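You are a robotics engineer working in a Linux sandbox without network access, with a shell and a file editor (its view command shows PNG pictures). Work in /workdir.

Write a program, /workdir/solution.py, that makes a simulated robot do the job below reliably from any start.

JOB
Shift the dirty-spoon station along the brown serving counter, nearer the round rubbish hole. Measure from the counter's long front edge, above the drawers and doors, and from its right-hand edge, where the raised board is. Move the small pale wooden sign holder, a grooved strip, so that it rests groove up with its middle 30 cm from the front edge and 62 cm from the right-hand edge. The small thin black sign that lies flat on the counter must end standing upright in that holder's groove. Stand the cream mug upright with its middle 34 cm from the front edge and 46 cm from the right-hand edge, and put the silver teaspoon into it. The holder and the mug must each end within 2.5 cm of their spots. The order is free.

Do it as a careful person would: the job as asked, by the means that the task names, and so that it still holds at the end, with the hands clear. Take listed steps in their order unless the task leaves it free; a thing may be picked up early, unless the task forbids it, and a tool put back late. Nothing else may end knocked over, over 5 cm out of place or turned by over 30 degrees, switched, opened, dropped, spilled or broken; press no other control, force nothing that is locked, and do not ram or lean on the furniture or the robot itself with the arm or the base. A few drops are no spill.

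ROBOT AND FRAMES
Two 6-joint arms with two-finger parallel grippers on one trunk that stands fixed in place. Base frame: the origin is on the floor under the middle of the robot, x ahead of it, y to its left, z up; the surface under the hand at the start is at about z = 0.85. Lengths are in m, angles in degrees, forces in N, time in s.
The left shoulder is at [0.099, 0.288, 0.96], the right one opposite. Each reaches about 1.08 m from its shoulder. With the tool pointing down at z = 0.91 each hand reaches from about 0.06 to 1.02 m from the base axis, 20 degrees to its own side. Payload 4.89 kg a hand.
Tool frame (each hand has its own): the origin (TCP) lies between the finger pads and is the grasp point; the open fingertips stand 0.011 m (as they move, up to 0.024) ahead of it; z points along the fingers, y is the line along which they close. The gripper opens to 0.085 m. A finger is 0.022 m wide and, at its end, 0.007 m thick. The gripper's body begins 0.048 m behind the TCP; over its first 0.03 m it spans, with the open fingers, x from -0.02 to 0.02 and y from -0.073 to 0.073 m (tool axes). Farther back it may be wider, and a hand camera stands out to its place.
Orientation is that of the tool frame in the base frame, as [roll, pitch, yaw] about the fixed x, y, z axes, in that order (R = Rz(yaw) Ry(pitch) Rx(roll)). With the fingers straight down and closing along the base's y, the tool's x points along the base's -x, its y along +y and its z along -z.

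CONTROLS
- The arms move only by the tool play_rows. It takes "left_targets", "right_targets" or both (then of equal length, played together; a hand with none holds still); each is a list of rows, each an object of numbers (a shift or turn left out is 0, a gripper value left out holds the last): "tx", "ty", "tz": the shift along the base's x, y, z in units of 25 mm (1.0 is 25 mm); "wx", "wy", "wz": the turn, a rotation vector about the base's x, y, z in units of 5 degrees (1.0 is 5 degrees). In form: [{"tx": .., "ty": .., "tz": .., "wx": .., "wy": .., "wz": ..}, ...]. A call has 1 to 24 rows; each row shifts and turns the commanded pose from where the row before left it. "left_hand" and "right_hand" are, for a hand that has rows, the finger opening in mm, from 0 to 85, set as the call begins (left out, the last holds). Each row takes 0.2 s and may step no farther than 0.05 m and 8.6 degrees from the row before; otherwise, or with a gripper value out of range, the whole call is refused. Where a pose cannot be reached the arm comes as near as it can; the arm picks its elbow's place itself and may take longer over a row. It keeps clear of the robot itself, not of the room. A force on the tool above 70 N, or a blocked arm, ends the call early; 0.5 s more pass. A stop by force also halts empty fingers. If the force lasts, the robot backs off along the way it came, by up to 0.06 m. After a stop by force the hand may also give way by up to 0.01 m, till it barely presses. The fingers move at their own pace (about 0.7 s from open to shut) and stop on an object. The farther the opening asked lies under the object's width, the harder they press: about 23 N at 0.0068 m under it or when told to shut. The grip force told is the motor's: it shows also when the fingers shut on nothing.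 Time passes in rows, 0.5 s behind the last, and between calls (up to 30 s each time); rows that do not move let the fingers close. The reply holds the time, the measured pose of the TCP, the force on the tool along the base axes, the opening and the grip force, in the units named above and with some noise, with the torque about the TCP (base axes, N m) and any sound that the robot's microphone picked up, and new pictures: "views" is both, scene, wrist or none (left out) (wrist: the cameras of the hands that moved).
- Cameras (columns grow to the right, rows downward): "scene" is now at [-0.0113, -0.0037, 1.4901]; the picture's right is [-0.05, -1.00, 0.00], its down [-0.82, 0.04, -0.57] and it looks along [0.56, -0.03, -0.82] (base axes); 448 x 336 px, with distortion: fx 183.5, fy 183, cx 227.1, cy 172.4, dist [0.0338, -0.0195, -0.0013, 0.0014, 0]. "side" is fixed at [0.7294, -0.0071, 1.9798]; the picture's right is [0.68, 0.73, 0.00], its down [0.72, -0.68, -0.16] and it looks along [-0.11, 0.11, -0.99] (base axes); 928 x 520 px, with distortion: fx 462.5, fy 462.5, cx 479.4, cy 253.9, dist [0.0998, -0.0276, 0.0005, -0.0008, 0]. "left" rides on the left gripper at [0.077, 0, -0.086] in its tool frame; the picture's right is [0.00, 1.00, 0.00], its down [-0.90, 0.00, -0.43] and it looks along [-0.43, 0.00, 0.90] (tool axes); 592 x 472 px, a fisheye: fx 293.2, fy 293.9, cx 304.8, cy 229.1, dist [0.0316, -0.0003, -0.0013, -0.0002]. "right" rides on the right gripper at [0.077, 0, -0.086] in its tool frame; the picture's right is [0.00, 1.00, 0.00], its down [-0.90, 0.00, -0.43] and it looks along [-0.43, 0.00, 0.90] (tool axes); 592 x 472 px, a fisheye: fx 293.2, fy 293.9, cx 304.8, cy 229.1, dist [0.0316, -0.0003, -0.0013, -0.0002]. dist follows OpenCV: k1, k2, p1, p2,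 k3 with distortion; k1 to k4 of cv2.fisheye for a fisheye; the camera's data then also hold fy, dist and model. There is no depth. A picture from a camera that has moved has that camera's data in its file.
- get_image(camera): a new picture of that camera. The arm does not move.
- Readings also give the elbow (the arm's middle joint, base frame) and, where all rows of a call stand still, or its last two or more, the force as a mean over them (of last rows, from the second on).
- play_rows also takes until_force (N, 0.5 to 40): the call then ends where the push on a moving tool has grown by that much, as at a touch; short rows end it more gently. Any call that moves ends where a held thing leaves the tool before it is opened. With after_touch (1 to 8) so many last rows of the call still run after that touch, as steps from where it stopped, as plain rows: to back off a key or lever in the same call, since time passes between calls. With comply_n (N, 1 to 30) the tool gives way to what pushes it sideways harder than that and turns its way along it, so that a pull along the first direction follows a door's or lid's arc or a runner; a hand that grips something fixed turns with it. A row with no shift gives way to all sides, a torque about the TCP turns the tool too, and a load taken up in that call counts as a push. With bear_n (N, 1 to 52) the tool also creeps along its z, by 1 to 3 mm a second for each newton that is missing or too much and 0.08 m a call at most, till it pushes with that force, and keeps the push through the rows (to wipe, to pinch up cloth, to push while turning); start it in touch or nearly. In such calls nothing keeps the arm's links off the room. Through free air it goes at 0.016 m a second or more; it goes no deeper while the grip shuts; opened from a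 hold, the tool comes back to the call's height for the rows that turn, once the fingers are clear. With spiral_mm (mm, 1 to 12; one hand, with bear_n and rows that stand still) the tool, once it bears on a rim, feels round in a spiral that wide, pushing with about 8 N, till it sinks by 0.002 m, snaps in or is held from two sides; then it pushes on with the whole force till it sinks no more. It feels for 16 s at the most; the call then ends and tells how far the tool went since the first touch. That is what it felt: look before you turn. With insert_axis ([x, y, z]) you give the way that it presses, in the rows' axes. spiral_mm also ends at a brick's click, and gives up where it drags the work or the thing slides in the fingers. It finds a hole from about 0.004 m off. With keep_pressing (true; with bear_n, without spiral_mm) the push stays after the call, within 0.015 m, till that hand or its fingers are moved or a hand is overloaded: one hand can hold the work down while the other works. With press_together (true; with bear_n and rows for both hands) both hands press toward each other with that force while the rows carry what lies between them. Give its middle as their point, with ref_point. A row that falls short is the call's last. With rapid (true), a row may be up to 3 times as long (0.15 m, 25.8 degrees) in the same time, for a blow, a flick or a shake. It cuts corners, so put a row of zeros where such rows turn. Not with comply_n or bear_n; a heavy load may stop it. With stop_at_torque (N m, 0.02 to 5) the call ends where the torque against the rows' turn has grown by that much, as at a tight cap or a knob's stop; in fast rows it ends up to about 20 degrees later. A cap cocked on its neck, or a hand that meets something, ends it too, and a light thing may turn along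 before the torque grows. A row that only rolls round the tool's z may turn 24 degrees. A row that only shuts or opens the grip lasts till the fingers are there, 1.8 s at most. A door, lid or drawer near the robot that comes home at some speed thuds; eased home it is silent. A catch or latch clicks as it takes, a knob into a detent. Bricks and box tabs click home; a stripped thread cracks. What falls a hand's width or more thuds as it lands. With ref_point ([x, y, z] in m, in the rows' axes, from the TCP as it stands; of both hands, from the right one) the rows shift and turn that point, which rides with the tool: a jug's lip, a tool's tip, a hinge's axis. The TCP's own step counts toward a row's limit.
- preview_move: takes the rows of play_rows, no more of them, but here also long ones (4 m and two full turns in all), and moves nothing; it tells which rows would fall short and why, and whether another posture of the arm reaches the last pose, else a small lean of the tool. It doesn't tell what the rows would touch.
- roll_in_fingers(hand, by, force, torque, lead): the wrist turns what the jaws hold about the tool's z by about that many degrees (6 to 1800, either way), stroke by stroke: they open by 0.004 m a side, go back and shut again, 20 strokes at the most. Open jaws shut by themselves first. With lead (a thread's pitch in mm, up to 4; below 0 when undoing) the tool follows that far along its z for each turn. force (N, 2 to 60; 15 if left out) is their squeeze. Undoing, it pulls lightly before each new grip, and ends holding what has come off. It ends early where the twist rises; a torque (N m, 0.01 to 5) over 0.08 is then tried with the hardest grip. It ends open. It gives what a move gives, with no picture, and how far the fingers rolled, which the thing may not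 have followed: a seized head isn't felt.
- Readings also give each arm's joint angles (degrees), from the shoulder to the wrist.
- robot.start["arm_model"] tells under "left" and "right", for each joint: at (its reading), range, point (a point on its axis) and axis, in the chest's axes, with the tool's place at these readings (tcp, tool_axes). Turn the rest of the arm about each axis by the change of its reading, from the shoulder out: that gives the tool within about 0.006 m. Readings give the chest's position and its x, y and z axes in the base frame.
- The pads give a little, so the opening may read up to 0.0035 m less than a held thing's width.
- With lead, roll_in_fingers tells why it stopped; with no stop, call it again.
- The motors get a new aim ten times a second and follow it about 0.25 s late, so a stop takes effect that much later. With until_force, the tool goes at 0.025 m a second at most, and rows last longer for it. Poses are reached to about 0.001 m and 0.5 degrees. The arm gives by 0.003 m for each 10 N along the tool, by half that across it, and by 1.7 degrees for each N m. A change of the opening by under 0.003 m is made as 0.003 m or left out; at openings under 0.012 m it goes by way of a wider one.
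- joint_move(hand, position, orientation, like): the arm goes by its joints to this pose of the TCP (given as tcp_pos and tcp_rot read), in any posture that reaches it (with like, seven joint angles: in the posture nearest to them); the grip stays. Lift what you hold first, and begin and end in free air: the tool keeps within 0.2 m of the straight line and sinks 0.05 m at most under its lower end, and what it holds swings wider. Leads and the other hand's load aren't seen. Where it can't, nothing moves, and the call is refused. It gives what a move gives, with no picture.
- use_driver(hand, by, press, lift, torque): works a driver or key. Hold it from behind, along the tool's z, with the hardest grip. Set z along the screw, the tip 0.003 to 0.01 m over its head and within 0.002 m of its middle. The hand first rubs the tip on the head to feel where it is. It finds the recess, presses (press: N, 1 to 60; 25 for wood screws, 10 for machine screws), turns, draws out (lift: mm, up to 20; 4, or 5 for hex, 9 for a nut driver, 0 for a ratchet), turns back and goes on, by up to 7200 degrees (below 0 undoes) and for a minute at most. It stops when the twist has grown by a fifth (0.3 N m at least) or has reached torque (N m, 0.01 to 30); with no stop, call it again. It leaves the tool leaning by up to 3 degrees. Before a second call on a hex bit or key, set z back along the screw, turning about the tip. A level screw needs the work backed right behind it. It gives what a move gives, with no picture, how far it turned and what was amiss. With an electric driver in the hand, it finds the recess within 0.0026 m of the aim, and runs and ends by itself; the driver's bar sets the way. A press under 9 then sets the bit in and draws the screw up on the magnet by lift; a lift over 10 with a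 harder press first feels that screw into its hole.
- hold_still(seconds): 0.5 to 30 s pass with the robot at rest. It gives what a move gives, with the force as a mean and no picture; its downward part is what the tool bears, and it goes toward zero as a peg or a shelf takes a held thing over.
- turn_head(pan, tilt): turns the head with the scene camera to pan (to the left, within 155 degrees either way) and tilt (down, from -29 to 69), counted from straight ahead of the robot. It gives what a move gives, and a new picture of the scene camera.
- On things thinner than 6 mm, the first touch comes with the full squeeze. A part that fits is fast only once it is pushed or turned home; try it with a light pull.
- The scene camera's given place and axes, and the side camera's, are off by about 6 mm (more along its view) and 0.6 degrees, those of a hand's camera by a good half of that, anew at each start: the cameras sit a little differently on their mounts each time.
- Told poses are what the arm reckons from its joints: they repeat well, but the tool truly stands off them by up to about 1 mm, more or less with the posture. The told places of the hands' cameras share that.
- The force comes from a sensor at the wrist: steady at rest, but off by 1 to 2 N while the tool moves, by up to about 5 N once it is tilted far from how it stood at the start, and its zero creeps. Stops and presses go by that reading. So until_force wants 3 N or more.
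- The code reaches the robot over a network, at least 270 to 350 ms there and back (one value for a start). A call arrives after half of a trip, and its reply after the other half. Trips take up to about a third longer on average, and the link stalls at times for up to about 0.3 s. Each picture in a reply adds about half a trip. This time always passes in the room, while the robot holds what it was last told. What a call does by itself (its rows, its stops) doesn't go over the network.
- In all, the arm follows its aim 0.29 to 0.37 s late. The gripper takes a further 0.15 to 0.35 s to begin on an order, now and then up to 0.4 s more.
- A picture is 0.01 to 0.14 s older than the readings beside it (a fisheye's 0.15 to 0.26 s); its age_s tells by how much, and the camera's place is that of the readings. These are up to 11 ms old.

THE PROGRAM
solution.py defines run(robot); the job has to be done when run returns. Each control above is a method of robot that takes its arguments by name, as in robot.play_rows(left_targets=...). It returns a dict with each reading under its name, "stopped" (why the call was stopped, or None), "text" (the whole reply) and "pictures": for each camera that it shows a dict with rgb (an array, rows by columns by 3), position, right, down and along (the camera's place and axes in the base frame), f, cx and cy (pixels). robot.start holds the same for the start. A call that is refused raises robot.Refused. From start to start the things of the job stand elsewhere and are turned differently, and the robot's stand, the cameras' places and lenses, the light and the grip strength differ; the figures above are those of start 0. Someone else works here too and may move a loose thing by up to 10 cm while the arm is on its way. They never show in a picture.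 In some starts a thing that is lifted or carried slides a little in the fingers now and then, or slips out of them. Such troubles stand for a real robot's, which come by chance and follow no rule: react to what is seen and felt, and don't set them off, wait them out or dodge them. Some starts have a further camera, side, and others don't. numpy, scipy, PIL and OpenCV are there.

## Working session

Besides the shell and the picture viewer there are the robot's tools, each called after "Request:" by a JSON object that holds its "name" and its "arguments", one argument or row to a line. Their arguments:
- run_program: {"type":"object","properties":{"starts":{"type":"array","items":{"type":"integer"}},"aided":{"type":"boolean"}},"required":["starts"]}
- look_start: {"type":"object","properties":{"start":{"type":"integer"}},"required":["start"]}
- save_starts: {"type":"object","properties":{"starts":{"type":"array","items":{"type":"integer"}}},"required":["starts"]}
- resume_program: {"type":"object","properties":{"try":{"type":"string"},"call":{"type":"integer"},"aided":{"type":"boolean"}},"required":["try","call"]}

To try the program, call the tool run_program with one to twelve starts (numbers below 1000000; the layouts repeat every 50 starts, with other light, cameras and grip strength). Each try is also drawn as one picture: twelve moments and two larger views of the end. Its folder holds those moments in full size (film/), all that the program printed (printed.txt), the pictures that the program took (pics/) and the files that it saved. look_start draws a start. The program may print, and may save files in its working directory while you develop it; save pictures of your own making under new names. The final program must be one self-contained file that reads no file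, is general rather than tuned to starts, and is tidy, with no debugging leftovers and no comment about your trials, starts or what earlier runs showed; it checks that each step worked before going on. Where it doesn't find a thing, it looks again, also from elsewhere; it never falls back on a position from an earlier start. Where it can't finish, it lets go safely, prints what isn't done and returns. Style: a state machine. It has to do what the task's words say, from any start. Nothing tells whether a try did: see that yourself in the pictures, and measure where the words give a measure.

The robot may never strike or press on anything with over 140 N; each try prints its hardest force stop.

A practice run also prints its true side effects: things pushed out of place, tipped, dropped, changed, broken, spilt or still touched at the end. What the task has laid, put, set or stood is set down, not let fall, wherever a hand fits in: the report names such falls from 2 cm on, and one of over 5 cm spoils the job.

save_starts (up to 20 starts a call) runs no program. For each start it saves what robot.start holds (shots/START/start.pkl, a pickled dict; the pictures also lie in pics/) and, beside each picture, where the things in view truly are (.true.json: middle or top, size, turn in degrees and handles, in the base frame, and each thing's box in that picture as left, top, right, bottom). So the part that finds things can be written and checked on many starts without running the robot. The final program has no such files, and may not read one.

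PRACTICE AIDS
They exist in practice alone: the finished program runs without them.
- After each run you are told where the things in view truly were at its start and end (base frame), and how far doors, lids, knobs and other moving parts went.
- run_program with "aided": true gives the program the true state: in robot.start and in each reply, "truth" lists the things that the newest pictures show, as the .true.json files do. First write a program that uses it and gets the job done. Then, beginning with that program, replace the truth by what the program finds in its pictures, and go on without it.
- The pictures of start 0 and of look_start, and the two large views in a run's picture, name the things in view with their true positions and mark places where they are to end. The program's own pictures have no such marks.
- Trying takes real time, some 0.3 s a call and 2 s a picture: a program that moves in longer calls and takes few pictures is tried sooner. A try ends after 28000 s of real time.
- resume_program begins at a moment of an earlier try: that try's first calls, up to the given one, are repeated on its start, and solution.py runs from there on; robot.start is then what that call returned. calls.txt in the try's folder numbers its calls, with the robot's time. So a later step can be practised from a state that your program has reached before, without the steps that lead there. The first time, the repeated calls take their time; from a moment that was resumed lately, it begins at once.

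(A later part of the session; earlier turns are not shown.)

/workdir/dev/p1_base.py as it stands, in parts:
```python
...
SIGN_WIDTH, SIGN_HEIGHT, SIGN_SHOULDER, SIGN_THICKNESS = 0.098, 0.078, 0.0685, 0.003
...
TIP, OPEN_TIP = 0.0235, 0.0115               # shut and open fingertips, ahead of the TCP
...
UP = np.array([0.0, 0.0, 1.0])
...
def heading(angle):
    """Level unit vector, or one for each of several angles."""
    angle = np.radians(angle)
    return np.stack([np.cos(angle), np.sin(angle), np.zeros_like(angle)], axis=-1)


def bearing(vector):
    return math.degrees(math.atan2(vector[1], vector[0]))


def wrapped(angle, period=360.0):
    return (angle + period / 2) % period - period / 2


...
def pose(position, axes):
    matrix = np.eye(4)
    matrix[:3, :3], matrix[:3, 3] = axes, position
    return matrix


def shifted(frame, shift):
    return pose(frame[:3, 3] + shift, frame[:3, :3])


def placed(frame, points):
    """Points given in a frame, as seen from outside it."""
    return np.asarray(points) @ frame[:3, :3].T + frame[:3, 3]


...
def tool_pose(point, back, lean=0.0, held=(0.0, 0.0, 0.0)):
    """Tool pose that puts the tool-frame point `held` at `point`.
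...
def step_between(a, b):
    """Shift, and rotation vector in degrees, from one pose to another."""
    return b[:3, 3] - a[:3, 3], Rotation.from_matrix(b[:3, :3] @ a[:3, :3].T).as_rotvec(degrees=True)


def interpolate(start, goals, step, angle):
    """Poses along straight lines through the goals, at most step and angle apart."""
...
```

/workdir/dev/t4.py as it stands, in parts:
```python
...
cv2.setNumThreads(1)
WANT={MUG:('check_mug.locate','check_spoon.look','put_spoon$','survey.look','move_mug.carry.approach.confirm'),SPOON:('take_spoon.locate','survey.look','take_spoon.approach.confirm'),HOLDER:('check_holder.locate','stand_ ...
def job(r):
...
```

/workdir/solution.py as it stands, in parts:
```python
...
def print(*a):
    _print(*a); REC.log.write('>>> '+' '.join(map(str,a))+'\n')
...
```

```bash
cd /workdir/dev; for k in 103 104 178; do echo == $k; grep "stand_sign\|pic .*sign\[0\.[78]" ../runs/013_start$k/log.txt | sed -e 's/ q\[[^]]*\]//; s/stopped in.*/STOP/; s/{.until_force.: 4.0}//; s/ mug\[.*//; s/stand_sign\.//' | cut -c1-130 | head -52; done
```

```text
== 103
127 227.8 sight_groove.carry_sign.carry_low.move r n24  pos[0.7797, -0.1005, 0.9541] F[-1.2, 0.6, 0.1] gap0.0029 
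128 sight_groove get_image
      pic 32 right holder[0.801, -0.078, 0.859] y-45.0 t0 sign[0.78, -0.101, 0.914] y-45.0 t0
129 233.1 feel r n24  pos[0.7748, -0.0953, 0.9324] F[-0.1, 0.5, 1.7] gap0.0029 STOP
130 234.7 shift.move r n3  pos[0.7745, -0.0952, 0.9579] F[0.0, 0.0, -0.8] gap0.0029 
131 235.9 sight_groove.move r n1  pos[0.7782, -0.1001, 0.9549] F[-0.8, 0.1, 0.0] gap0.0029 
132 sight_groove get_image
      pic 33 right holder[0.801, -0.078, 0.859] y-45.0 t0 sign[0.778, -0.1, 0.915] y-45.0 t1
133 238.2 move r n4  pos[0.7964, -0.0722, 0.962] F[-0.8, 0.0, -0.5] gap0.0029 
134 240.2 feel r n5  pos[0.7967, -0.0732, 0.9534] F[0.1, -0.4, 0.5] gap0.0029 
135 241.4 move r n1  pos[0.7953, -0.0721, 0.9535] F[-0.3, -0.3, 0.6] gap0.0029 
136 243.7 feel r n19  pos[0.7957, -0.0724, 0.9503] F[0.1, 0.0, 1.7] gap0.0029 STOP
137 245.3 shift.move r n3  pos[0.7954, -0.0724, 0.9642] F[-0.4, 0.6, -0.5] gap0.0029 
138 246.5 move r n1  pos[0.7966, -0.0733, 0.9623] F[-0.9, 0.8, -0.1] gap0.0029 
139 248.4 feel r n5  pos[0.7955, -0.0727, 0.9533] F[-0.1, 0.1, 0.2] gap0.0029 
140 249.6 move r n1  pos[0.7955, -0.0726, 0.9533] F[-0.2, 0.2, 0.2] gap0.0029 
141 251.9 feel r n19  pos[0.7954, -0.0727, 0.9503] F[-0.2, 0.7, 1.5] gap0.0029 STOP
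142 253.5 shift.move r n3  pos[0.7954, -0.0727, 0.9643] F[-0.4, -0.3, -1.1] gap0.0029 
143 254.7 move r n1  pos[0.7964, -0.0726, 0.9622] F[-0.4, 0.5, 0.2] gap0.0029 
144 256.7 feel r n5  pos[0.7973, -0.0716, 0.9534] F[-0.3, -0.1, 0.9] gap0.0029 
145 257.9 move r n1  pos[0.7972, -0.0714, 0.9533] F[-0.3, -0.2, 0.2] gap0.0029 
146 262.8 feel r n19  pos[0.7965, -0.0726, 0.9392] F[-0.6, 0.3, 1.3] gap0.0029 STOP
147 265.8 feel r n10  pos[0.8016, -0.0772, 0.9361] F[-0.8, 0.7, 2.9] gap0.0029 
148 268.0 open r n4 {'right_hand': 24.0} pos[0.8016, -0.0774, 0.9351] F[-0.5, 0.4, -0.2] gap0.024 
149 270.0 shift.move r n5  pos[0.8018, -0.0771, 0.9796] F[-0.7, 0.4, -0.7] gap0.024 
      pic 34 right holder[0.802, -0.078, 0.859] y-45.0 t0 sign[0.802, -0.078, 0.896] y-45.0 t1
      pic 35 right holder[0.802, -0.078, 0.859] y-45.0 t0 sign[0.802, -0.078, 0.896] y-45.0 t1
      pic 36 right holder[0.802, -0.078, 0.859] y-45.0 t0 sign[0.802, -0.078, 0.896] y-45.0 t1
== 104
165 294.8 sight_groove.carry_sign.carry_low.move r n24  pos[0.777, -0.1007, 0.9535] F[-0.9, -0.2, -0.1] gap0.0027 
166 sight_groove get_image
      pic 40 right holder[0.8, -0.077, 0.859] y-45.0 t0 sign[0.777, -0.101, 0.913] y-45.0 t0
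167 300.0 feel r n24  pos[0.7725, -0.096, 0.9329] F[-0.7, -0.2, 0.6] gap0.0027 STOP
168 301.5 shift.move r n3  pos[0.7725, -0.0962, 0.9586] F[-0.9, -0.6, 0.0] gap0.0027 
169 302.8 sight_groove.move r n1  pos[0.7767, -0.0985, 0.9547] F[-0.6, -0.8, 0.3] gap0.0027 
170 sight_groove get_image
      pic 41 right holder[0.8, -0.077, 0.859] y-45.0 t0 sign[0.776, -0.098, 0.909] y-45.0 t1
171 305.1 move r n4  pos[0.7938, -0.0709, 0.9626] F[-1.0, -0.2, 0.0] gap0.0027 
172 307.1 feel r n5  pos[0.7939, -0.0707, 0.9544] F[-1.0, -0.4, 0.3] gap0.0027 
173 308.3 move r n1  pos[0.7939, -0.0708, 0.9544] F[-1.1, -0.4, -0.1] gap0.0027 
174 311.6 feel r n19  pos[0.7938, -0.0713, 0.9453] F[-0.9, -0.6, 1.8] gap0.0027 STOP
175 313.4 shift.move r n4  pos[0.7934, -0.0712, 0.9649] F[-0.5, 0.0, -0.3] gap0.0027 
176 315.0 sight_groove.move r n3  pos[0.7759, -0.0976, 0.954] F[-0.8, -0.3, -0.2] gap0.0027 
177 sight_groove get_image
      pic 42 right holder[0.8, -0.077, 0.859] y-45.0 t0 sign[0.775, -0.097, 0.908] y-45.0 t1
178 319.9 feel r n24  pos[0.7711, -0.0934, 0.9383] F[-0.6, -0.1, 1.0] gap0.0027 STOP
179 321.4 shift.move r n3  pos[0.7713, -0.0932, 0.9638] F[-0.9, -0.5, 0.3] gap0.0027 
180 322.6 sight_groove.move r n1  pos[0.7759, -0.0985, 0.9556] F[-1.1, 0.0, 0.8] gap0.0027 
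181 sight_groove get_image
      pic 43 right holder[0.8, -0.077, 0.859] y-45.0 t0 sign[0.775, -0.098, 0.909] y-45.0 t1
182 325.0 move r n4  pos[0.7949, -0.0727, 0.9669] F[-0.3, -0.7, 0.4] gap0.0027 
183 326.8 feel r n4  pos[0.7948, -0.0718, 0.9604] F[-0.7, -0.5, 0.1] gap0.0027 
184 327.9 move r n1  pos[0.7949, -0.0717, 0.9588] F[-0.4, -0.1, 0.6] gap0.0027 
185 330.1 feel r n18  pos[0.7951, -0.0721, 0.9562] F[-1.0, -0.6, 1.2] gap0.0027 STOP
186 331.8 shift.move r n3  pos[0.7952, -0.0718, 0.9701] F[-0.5, -0.8, -0.1] gap0.0027 
187 332.9 move r n1  pos[0.7937, -0.073, 0.9684] F[-1.0, -0.2, 0.3] gap0.0027 
188 334.8 feel r n5  pos[0.7939, -0.0728, 0.9598] F[-0.7, -0.3, 0.3] gap0.0027 
189 336.0 move r n1  pos[0.7939, -0.0729, 0.9588] F[-0.6, -0.3, 0.4] gap0.0027 
190 338.3 feel r n18  pos[0.794, -0.0732, 0.9564] F[-0.9, 0.0, 1.4] gap0.0027 STOP
191 340.0 shift.move r n3  pos[0.7933, -0.0732, 0.97] F[-0.9, 0.2, 0.3] gap0.0027 
192 341.2 move r n1  pos[0.7958, -0.0707, 0.9689] F[0.0, -0.2, 0.3] gap0.0027 
193 343.2 feel r n5  pos[0.7956, -0.0712, 0.9591] F[-0.8, -0.3, 0.5] gap0.0027 
194 344.3 move r n1  pos[0.7956, -0.0711, 0.9596] F[-0.9, 0.1, 0.4] gap0.0027 
195 346.6 feel r n19  pos[0.7955, -0.0712, 0.9563] F[-0.5, -0.4, 1.3] gap0.0027 STOP
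196 348.2 shift.move r n3  pos[0.7953, -0.0713, 0.971] F[-0.8, -0.3, 0.1] gap0.0027 
197 349.8 sight_groove.move r n3  pos[0.7772, -0.0994, 0.954] F[-0.5, -0.5, 0.5] gap0.0027 
198 sight_groove get_image
      pic 44 right holder[0.8, -0.077, 0.859] y-45.0 t0 sign[0.776, -0.098, 0.908] y-45.0 t1
199 354.6 feel r n24  pos[0.7724, -0.0942, 0.9381] F[-0.7, 0.0, 0.7] gap0.0027 STOP
200 356.1 shift.move r n3  pos[0.7723, -0.0941, 0.9639] F[-0.6, -0.8, -0.5] gap0.0027 
201 357.3 sight_groove.move r n1  pos[0.7746, -0.098, 0.9548] F[-0.6, -0.3, 0.3] gap0.0027 
202 sight_groove get_image
      pic 45 right holder[0.8, -0.077, 0.859] y-45.0 t0 sign[0.774, -0.097, 0.909] y-45.0 t1
203 359.7 move r n4  pos[0.7944, -0.072, 0.9677] F[-0.7, -0.5, 0.0] gap0.0027 
204 361.7 feel r n5  pos[0.7948, -0.0722, 0.9592] F[-0.4, -0.4, -0.2] gap0.0027 
205 362.9 move r n1  pos[0.7938, -0.072, 0.9592] F[-0.6, -0.7, -0.2] gap0.0027 
206 367.7 feel r n19  pos[0.7938, -0.0726, 0.9451] F[-0.8, -0.2, 0.5] gap0.0027 STOP
207 370.7 feel r n10  pos[0.7983, -0.077, 0.9426] F[-0.5, -1.2, 3.2] gap0.0027 
208 373.1 open r n4 {'right_hand': 24.0} pos[0.7982, -0.0772, 0.9412] F[-0.9, -0.3, 0.3] gap0.024 
209 375.0 shift.move r n5  pos[0.7978, -0.0771, 0.9857] F[-1.0, -0.3, -0.3] gap0.024 
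      pic 46 right holder[0.799, -0.078, 0.859] y-45.0 t0 sign[0.797, -0.077, 0.896] y-45.0 t1
== 178
150 268.4 sight_groove.carry_sign.carry_low.move r n20  pos[0.8137, -0.0661, 0.9555] F[0.0, -0.6, -0.4] gap0.0029 
151 sight_groove get_image
      pic 37 right holder[0.836, -0.043, 0.859] y-45.0 t0 sign[0.813, -0.065, 0.908] y-45.0 t0
152 273.0 feel r n24  pos[0.8097, -0.0614, 0.9405] F[0.3, -0.2, 0.4] gap0.0029 STOP
153 274.6 shift.move r n3  pos[0.81, -0.0616, 0.9667] F[0.5, 0.1, -0.4] gap0.0029 
154 275.7 sight_groove.move r n1  pos[0.8114, -0.0627, 0.9555] F[0.4, 0.8, -0.1] gap0.0029 
155 sight_groove get_image
      pic 38 right holder[0.836, -0.043, 0.859] y-45.0 t0 sign[0.811, -0.062, 0.908] y-45.0 t0
156 278.1 move r n4  pos[0.8286, -0.036, 0.9706] F[0.2, -0.3, 0.1] gap0.0029 
157 280.1 feel r n5  pos[0.8296, -0.0351, 0.9613] F[0.3, 0.1, -0.7] gap0.0029 
158 281.3 move r n1  pos[0.8295, -0.0352, 0.9611] F[0.4, 0.0, -0.5] gap0.0029 
159 283.3 feel r n18  pos[0.829, -0.0354, 0.9585] F[0.4, 0.3, 0.4] gap0.0029 STOP
160 284.9 shift.move r n3  pos[0.8294, -0.0356, 0.9721] F[0.5, -0.1, -0.8] gap0.0029 
161 286.1 move r n1  pos[0.8277, -0.0354, 0.9714] F[0.3, -0.2, -0.3] gap0.0029 
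162 288.0 feel r n5  pos[0.829, -0.036, 0.961] F[0.6, -0.3, 0.3] gap0.0029 
163 289.1 move r n1  pos[0.8291, -0.0359, 0.9611] F[0.0, -0.2, 0.0] gap0.0029 
164 292.6 feel r n18  pos[0.829, -0.0359, 0.9531] F[0.3, 0.0, 0.2] gap0.0029 STOP
165 294.3 shift.move r n4  pos[0.8292, -0.036, 0.973] F[0.2, -0.2, -0.7] gap0.0029 
166 295.9 sight_groove.move r n3  pos[0.8101, -0.063, 0.9544] F[0.5, -0.5, -0.2] gap0.0029 
167 sight_groove get_image
      pic 39 right holder[0.836, -0.043, 0.859] y-45.0 t0 sign[0.809, -0.061, 0.901] y-44.0 t1
168 300.2 feel r n24  pos[0.8059, -0.0586, 0.9456] F[0.5, -0.2, 0.5] gap0.0029 STOP
169 301.7 shift.move r n3  pos[0.8062, -0.0587, 0.9716] F[0.7, -0.5, -0.2] gap0.0029 
170 303.1 sight_groove.move r n2  pos[0.813, -0.0641, 0.9549] F[0.4, -0.5, 0.0] gap0.0029 
171 sight_groove get_image
      pic 40 right holder[0.836, -0.043, 0.859] y-45.0 t0 sign[0.812, -0.063, 0.901] y-44.0 t1
172 305.5 move r n4  pos[0.8301, -0.0379, 0.9754] F[0.8, -0.2, -0.2] gap0.0029 
173 307.4 feel r n5  pos[0.8309, -0.0371, 0.9675] F[0.2, -0.6, -0.1] gap0.0029 
174 308.6 move r n1  pos[0.8306, -0.0372, 0.9662] F[0.1, -0.2, 0.0] gap0.0029 
175 310.7 feel r n18  pos[0.831, -0.0376, 0.9637] F[0.4, -0.4, 0.7] gap0.0029 STOP
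176 312.3 shift.move r n3  pos[0.8306, -0.0375, 0.9774] F[0.1, -0.1, -0.4] gap0.0029 
177 313.5 move r n1  pos[0.8301, -0.0383, 0.9762] F[0.2, 0.0, -0.3] gap0.0029 
178 315.4 feel r n5  pos[0.8293, -0.0385, 0.9667] F[0.2, -0.5, -0.2] gap0.0029 
179 316.6 move r n1  pos[0.8304, -0.0385, 0.9662] F[0.5, -0.6, -0.2] gap0.0029 
180 318.9 feel r n18  pos[0.8302, -0.0385, 0.9635] F[0.5, -0.6, 0.8] gap0.0029 STOP
181 320.4 shift.move r n3  pos[0.8302, -0.0385, 0.9771] F[0.5, -0.3, -0.5] gap0.0029 
182 321.6 move r n1  pos[0.8317, -0.0362, 0.9766] F[0.1, -0.7, -0.4] gap0.0029 
183 323.5 feel r n5  pos[0.8313, -0.0365, 0.9656] F[0.7, 0.1, 0.0] gap0.0029 
184 324.6 move r n1  pos[0.8314, -0.0373, 0.9679] F[0.7, -0.3, -0.2] gap0.0029 
185 327.0 feel r n20  pos[0.8313, -0.0371, 0.9635] F[0.8, -0.2, 0.9] gap0.0029 STOP
186 328.6 shift.move r n3  pos[0.8314, -0.037, 0.9774] F[0.2, -0.3, -0.4] gap0.0029 
187 330.2 sight_groove.move r n3  pos[0.8134, -0.065, 0.9557] F[0.5, 0.1, -0.3] gap0.0029 
188 sight_groove get_image
      pic 41 right holder[0.836, -0.043, 0.859] y-45.0 t0 sign[0.812, -0.063, 0.902] y-45.0 t1
189 334.1 feel r n24  pos[0.8092, -0.0604, 0.9457] F[0.6, 0.4, 0.6] gap0.0029 STOP
190 335.7 shift.move r n3  pos[0.8091, -0.0607, 0.971] F[0.6, -0.4, -0.4] gap0.0029 
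191 337.1 sight_groove.move r n2  pos[0.8129, -0.0643, 0.956] F[0.3, 0.0, -0.1] gap0.0029 
192 sight_groove get_image
      pic 42 right holder[0.836, -0.043, 0.859] y-45.0 t0 sign[0.812, -0.063, 0.902] y-45.0 t2
193 339.4 move r n4  pos[0.8285, -0.0368, 0.9745] F[0.9, -0.7, -0.3] gap0.0029 
194 341.2 feel r n4  pos[0.8293, -0.0359, 0.9676] F[0.6, -0.3, 0.0] gap0.0029 
195 342.4 move r n1  pos[0.8285, -0.0361, 0.9667] F[0.7, 0.0, 0.5] gap0.0029 
```

```bash
cd /workdir/dev; grep -n "spiral\|bear_n" *.py *.bak | cut -c1-200 | head; cat ../runs/013_start103/calls.txt | sed -n '1,3p;125,136p' | cut -c1-200
```

```text
exp1.py:18:        r=b.move('right',G,step=0.008,bear_n=6,tag='drag')
exp2.py:16:        b.note(b.r.play_rows(right_targets=[{}]*4,bear_n=8)); T=b.T('right'); d=(sg-o)@u-0.039+over
exp2.py:18:        r=b.move('right',G,step=0.008,bear_n=8,tag='drag')
1 0.9 s preview_move
2 5.1 s play_rows
3 5.5 s preview_move
125 221.8 s play_rows
126 222.1 s preview_move
127 227.8 s play_rows
128 228.1 s get_image
129 233.1 s play_rows
130 234.7 s play_rows
131 235.9 s play_rows
132 236.2 s get_image
133 238.2 s play_rows
134 240.2 s play_rows
135 241.4 s play_rows
136 243.7 s play_rows
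```

```bash
cd /workdir/dev; cat > exp4.py <<'E'
def run(robot):
    S={}
    def note(r):
        S['T']=pose(r['right_tcp_pos'],Rotation.from_euler('xyz',r['right_tcp_rot'],degrees=True).as_matrix()); S['r']=r; return r
    def rows(goals,step,ang=5):
        P=interpolate(S['T'],goals,step,ang); R=[]
        for a,b in zip([S['T'],*P],P):
            s,w=step_between(a,b); R.append(dict(zip(('tx','ty','tz','wx','wy','wz'),[*map(float,s/0.025),*map(float,w/5)])))
        return R[:24]
    def go(*goals,step=0.01,ang=5,**k): return note(robot.play_rows(right_targets=rows(goals,step,ang),**k))
    def truth():
        r=robot.get_image(camera='right'); t={x['name']:x for x in r['truth']}
        return t.get('sign holder'),t.get('dirty spoons sign')
    note(robot.play_rows(right_targets=[{}]))
    FOOT=np.array([0,0,TIP+SIGN_HEIGHT-0.025]); corner=FOOT+[SIGN_WIDTH/2,0,0]
    h=np.array([0.801,-0.078,0.85]); back=bearing(S['T'][:3,0]); back+=wrapped(-45-back,180); n=heading(back+90); al=heading(back)
    print('back',back)
    end=h+0.049*al+0.0018*UP
    def rep(tag,c=corner,e=None):
        p=placed(S['T'],c)-(end if e is None else e); r=S['r']
        print(f"{tag}: across {p@n*1000:.2f} along {p@al*1000:.2f} depth {(0.018-p[2])*1000:.2f} F{r['right_force']} t{r['t']} {(r['stopped'] or '')[:200]}")
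    def over(off,z=0.003): return tool_pose(end+off*n+(0.018+z)*UP,back,5,corner)
    go(shifted(S['T'],0.012*UP)); go(over(0,0.012)); rep('high')
    for k in range(6): go(over(0)); rep('same')
    for k in range(3): note(robot.play_rows(right_targets=[{}])); rep('zero')
    for k in range(6): note(robot.play_rows(right_targets=[{'tx':0.0005*n[0]/0.025,'ty':0.0005*n[1]/0.025}])); rep('+0.5')
    for k in range(6): note(robot.play_rows(right_targets=[{'tx':-0.0005*n[0]/0.025,'ty':-0.0005*n[1]/0.025}])); rep('-0.5')
    for k in range(4): note(robot.play_rows(right_targets=[{'tz':0.002/0.025}])); rep('up2')
    for k in range(4): note(robot.play_rows(right_targets=[{'tz':-0.002/0.025}])); rep('down2')
    for method,off in (('sweep',0.002),('sweep',-0.002),('spiral',0.002),('spiral',-0.002)):
        go(over(off,0.012)); go(over(off)); go(over(off,-0.015),step=0.001,until_force=4); rep(f'{method} {off} touch')
        if method=='sweep':
            d=-np.sign(off)*0.00025/0.025
            r=note(robot.play_rows(right_targets=[{'tx':d*n[0],'ty':d*n[1]}]*16,bear_n=2.5)); rep('  swept')
        else:
            r=note(robot.play_rows(right_targets=[{}]*2,bear_n=6,spiral_mm=3)); rep('  spiral'); print('   ',r['text'][:400])
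        go(shifted(S['T'],0.02*UP),step=0.005); go(shifted(S['T'],-0.03*heading(45))); H,G=truth(); print('   holder',H and (H['centre'],H['yaw']),G and (G['centre'],G['tilt']))
        go(shifted(S['T'],0.005*UP))
        if H: end=np.array([*H['centre'][:2],0.85])+0.049*al+0.0018*UP
E
cat p1_base.py exp4.py > ../solution.py
```

```text
(no output)
```

Request:
{"name": "resume_program", "arguments": {
  "try": "013_start103",
  "call": 132,
  "aided": true
}}

```text
start 103: the program ran to its end; ended at 345 s after 64 calls; force stops 0; side effects: sign dirty is still touched; picture: runs/015_start103/film.png
truly, at the start (base frame, m): sign holder middle [0.512, 0.221, 0.859], turned -82.0 degrees; middle counter top top [0.813, -0.035, 0.85], turned -45.0 degrees; dirty spoons sign middle [0.418, 0.022, 0.851], turned -45.0 degrees; dirty spoons holder groove top [0.512, 0.221, 0.857], turned -82.0 degrees; dirty spoon mug middle [0.592, 0.211, 0.894], turned -3.0 degrees; teaspoon middle [0.661, -0.168, 0.855], turned 150.0 degrees; sugar sachet middle [0.458, 0.447, 0.895], turned -28.0 degrees; cinnamon sachet middle [0.472, 0.451, 0.889], turned -59.0 degrees; cinnamon sachet middle [0.47, 0.46, 0.89], turned -23.0 degrees; sweetener sachet middle [0.441, 0.458, 0.899], turned -103.0 degrees; demerara sachet middle [0.461, 0.458, 0.89], turned 42.0 degrees; glass milk jug middle [0.585, 0.565, 0.944], turned -62.0 degrees; sweetener sachet middle [0.439, 0.457, 0.894], turned -88.0 degrees; sugar sachet middle [0.458, 0.469, 0.889], turned 16.0 degrees; sugar sachet middle [0.449, 0.437, 0.884], turned -17.0 degrees; sachet jar lid middle [0.53, 0.488, 0.877], turned to 207.0 degrees (shut 0.0, open 207.0)
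truly, at the end (base frame, m): sign holder middle [0.798, -0.076, 0.859], turned -44.0 degrees; middle counter top top [0.813, -0.035, 0.85], turned -45.0 degrees; dirty spoons sign middle [0.774, -0.095, 0.921], turned -44.0 degrees; dirty spoons holder groove top [0.798, -0.076, 0.857], turned -44.0 degrees; dirty spoon mug middle [0.948, -0.163, 0.894], turned 15.0 degrees; teaspoon middle [0.966, -0.145, 0.912], turned -166.0 degrees; mini doughnut middle [0.984, -0.034, 0.876], turned 137.0 degrees; gingerbread biscuit middle [0.954, 0.081, 0.868], turned -67.0 degrees; gingerbread biscuit middle [0.883, 0.134, 0.872], turned -44.0 degrees; mini doughnut middle [1.027, -0.047, 0.876], turned -107.0 degrees; mini doughnut middle [1.015, -0.004, 0.868], turned -72.0 degrees; gingerbread biscuit middle [0.849, 0.16, 0.874], turned -42.0 degrees; mini doughnut middle [1.01, 0.033, 0.886], turned 170.0 degrees; gingerbread biscuit middle [0.938, 0.123, 0.87], turned -53.0 degrees; mini doughnut middle [1.049, -0.076, 0.88], turned 14.0 degrees; gingerbread biscuit middle [0.902, 0.152, 0.869], turned -43.0 degrees
truly, parts that move: sachet jar lid turns from 0 (shut) to 207 (open) degrees: 207 at the start, 207 to 207 on the way, 207 at the end; top counter drawer slides from 0 (shut) to 380 (open) mm: 0 at the start, 0 to 0 on the way, 0 at the end; sachet jar clip turns from 0 (shut) to 150 (open) degrees: 150 at the start, 150 to 150 on the way, 150 at the end; middle counter drawer slides from 0 (shut) to 380 (open) mm: 0 at the start, 0 to 0 on the way, 0 at the end
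ow 7 (right hand): the force on the tool changed by as much as was asked; the commanded pose now lies on the row's line, as far along as the tool got
  swept: across -1.69 along 0.01 depth 0.23 F[-0.3, -0.8, 3.0] t284.2 
   holder ([0.802, -0.077, 0.859], -46.0) ([0.779, -0.095, 0.93], 5)
sweep -0.002 touch: across -1.43 along -0.28 depth 0.00 F[-0.2, -0.2, 1.4] t294.7 stopped in row 8 (right hand): the force on the tool changed by as much as was asked; the commanded pose now lies on the row's line, as far along as the tool got
  swept: across 2.88 along -0.07 depth 6.40 F[-0.8, 0.0, 0.1] t298.9 
   holder ([0.8, -0.079, 0.859], -45.0) ([0.777, -0.098, 0.924], 4)
spiral 0.002 touch: across 0.74 along 0.07 depth 0.28 F[0.1, 0.5, 1.7] t309.3 stopped in row 8 (right hand): the force on the tool changed by as much as was asked; the commanded pose now lies on the row's line, as far along as the tool got
  spiral: across -2.36 along 3.08 depth 12.82 F[-0.7, 0.5, 0.9] t320.3 stopped in row 2 (right hand): it sank and bears again, or is held from two sides; the commanded pose is now the measured one
    t: 320.3
left_tcp_pos: [0.1899, 0.7763, 1.2291]
left_tcp_rot: [-179.9, 0.0, -90.0]
left_force: [-0.2, 0.2, 0.7]
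left_mean force: [0.14, 0.19, 0.7]
left_ft_torque: [-0.03, -0.04, -0.01]
left_finger_gap: 0.0852
left_gripper_force: 0.1
left_joint angles: [-90.8, -16.9, 0.0, 91.5, 74.6, 89.9, -0.7]
left_elbow: [0.0691, 0.2969, 1.3669]
right_tcp_pos: [0.7962, -0.0723, 0.9361]
right_tcp_rot: [-180.0, 3.
   holder ([0.799, -0.075, 0.859], -45.0) ([0.776, -0.095, 0.917], 1)
spiral -0.002 touch: across -2.48 along -0.07 depth 1.91 F[0.0, 0.0, 0.8] t331.3 stopped in row 10 (right hand): the force on the tool changed by as much as was asked; the commanded pose now lies on the row's line, as far along as the tool got
  spiral: across 1.52 along -0.71 depth 14.78 F[-0.2, 0.3, 0.8] t339.6 stopped in row 2 (right hand): it sank and bears again, or is held from two sides; the commanded pose is now the measured one
    t: 339.6
left_tcp_pos: [0.1899, 0.7763, 1.2291]
left_tcp_rot: [-179.9, 0.0, -90.0]
left_force: [0.0, 0.5, 0.9]
left_mean force: [-0.12, 0.29, 0.74]
left_ft_torque: [-0.09, -0.01, -0.01]
left_finger_gap: 0.0852
left_gripper_force: 0.0
left_joint angles: [-90.8, -16.9, 0.0, 91.5, 74.6, 89.9, -0.7]
left_elbow: [0.069, 0.2969, 1.3669]
right_tcp_pos: [0.7942, -0.0719, 0.9352]
right_tcp_rot: [179.9, 4.6
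   holder ([0.798, -0.076, 0.859], -44.0) ([0.774, -0.095, 0.916], 0)
```

```bash
cd /workdir/runs/015_start103; grep -v "^left_\|^right_\|^    t:" printed.txt | cut -c1-110 | head -60
```

```text
back 135.0
high: across -0.07 along -0.28 depth -11.99 F[-0.5, -0.1, 0.1] t240.7 
same: across -0.28 along -0.35 depth -2.99 F[-0.4, 0.6, 0.5] t241.9 
same: across 0.28 along 1.06 depth -3.19 F[-0.1, -0.2, 0.9] t243.1 
same: across -0.07 along -0.28 depth -2.99 F[-0.1, -0.3, 0.4] t244.3 
same: across 0.13 along -0.77 depth -2.60 F[-0.2, 0.0, 0.4] t245.5 
same: across 0.85 along 0.07 depth -3.99 F[-0.7, 0.2, 0.1] t246.7 
same: across -0.99 along 0.50 depth -2.59 F[0.0, -0.1, 0.5] t247.9 
zero: across -0.92 along 0.57 depth -2.69 F[-0.1, -0.3, 0.3] t249.1 
zero: across -0.85 along 0.50 depth -2.69 F[-0.1, -0.3, 0.3] t250.2 
zero: across -0.85 along 0.50 depth -2.69 F[0.0, -0.3, 0.2] t251.4 
+0.5: across -0.92 along 0.43 depth -2.69 F[0.3, 0.0, 0.5] t252.6 
+0.5: across 0.71 along -0.07 depth -2.79 F[-0.1, -0.3, 0.6] t253.8 
+0.5: across 0.71 along -0.07 depth -2.69 F[-0.1, -0.2, 0.6] t255.1 
+0.5: across 1.63 along 0.71 depth -2.89 F[-0.2, -0.1, 0.4] t256.2 
+0.5: across 2.05 along -0.28 depth -2.49 F[-0.2, 0.3, 0.4] t257.4 
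+0.5: across 2.83 along 0.22 depth -2.69 F[-0.2, 0.6, 0.3] t258.6 
-0.5: across 2.12 along -0.35 depth -2.69 F[-0.4, 0.4, -0.1] t259.8 
-0.5: across 1.63 along 0.57 depth -2.49 F[-0.2, -0.6, -0.3] t261.0 
-0.5: across 0.78 along 0.15 depth -2.59 F[0.1, 0.0, -0.6] t262.2 
-0.5: across 0.99 along 0.36 depth -2.79 F[0.0, 0.0, -0.6] t263.4 
-0.5: across -0.42 along 0.64 depth -2.49 F[0.2, -0.1, 0.6] t264.6 
-0.5: across -0.42 along 0.64 depth -2.49 F[-0.1, 0.2, 0.5] t265.8 
up2: across -0.21 along 0.43 depth -4.59 F[0.1, -0.2, -0.1] t267.0 
up2: across -0.35 along 0.29 depth -6.49 F[-0.4, 0.1, -0.3] t268.2 
up2: across -0.28 along 0.36 depth -8.59 F[-0.5, 0.2, -0.7] t269.4 
up2: across -0.28 along 0.50 depth -10.49 F[-0.9, 0.1, -0.7] t270.6 
down2: across -0.35 along 0.43 depth -8.39 F[-0.6, 0.2, 0.4] t271.8 
down2: across -0.42 along 0.36 depth -6.29 F[-0.3, 0.2, 0.3] t273.0 
down2: across -0.35 along 0.57 depth -4.89 F[-0.3, -0.2, -0.2] t274.2 
down2: across -0.49 along 0.29 depth -2.39 F[-0.5, -0.4, 0.2] t275.4 
sweep 0.002 touch: across 1.71 along -0.63 depth -0.03 F[0.1, 0.0, 0.6] t280.0 stopped in row 7 (right hand): 
  swept: across -1.69 along 0.01 depth 0.23 F[-0.3, -0.8, 3.0] t284.2 
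   holder ([0.802, -0.077, 0.859], -46.0) ([0.779, -0.095, 0.93], 5)
sweep -0.002 touch: across -1.43 along -0.28 depth 0.00 F[-0.2, -0.2, 1.4] t294.7 stopped in row 8 (right hand
  swept: across 2.88 along -0.07 depth 6.40 F[-0.8, 0.0, 0.1] t298.9 
   holder ([0.8, -0.079, 0.859], -45.0) ([0.777, -0.098, 0.924], 4)
spiral 0.002 touch: across 0.74 along 0.07 depth 0.28 F[0.1, 0.5, 1.7] t309.3 stopped in row 8 (right hand): t
  spiral: across -2.36 along 3.08 depth 12.82 F[-0.7, 0.5, 0.9] t320.3 stopped in row 2 (right hand): it sank 
   holder ([0.799, -0.075, 0.859], -45.0) ([0.776, -0.095, 0.917], 1)
spiral -0.002 touch: across -2.48 along -0.07 depth 1.91 F[0.0, 0.0, 0.8] t331.3 stopped in row 10 (right hand
  spiral: across 1.52 along -0.71 depth 14.78 F[-0.2, 0.3, 0.8] t339.6 stopped in row 2 (right hand): it sank 
   holder ([0.798, -0.076, 0.859], -44.0) ([0.774, -0.095, 0.916], 0)
```

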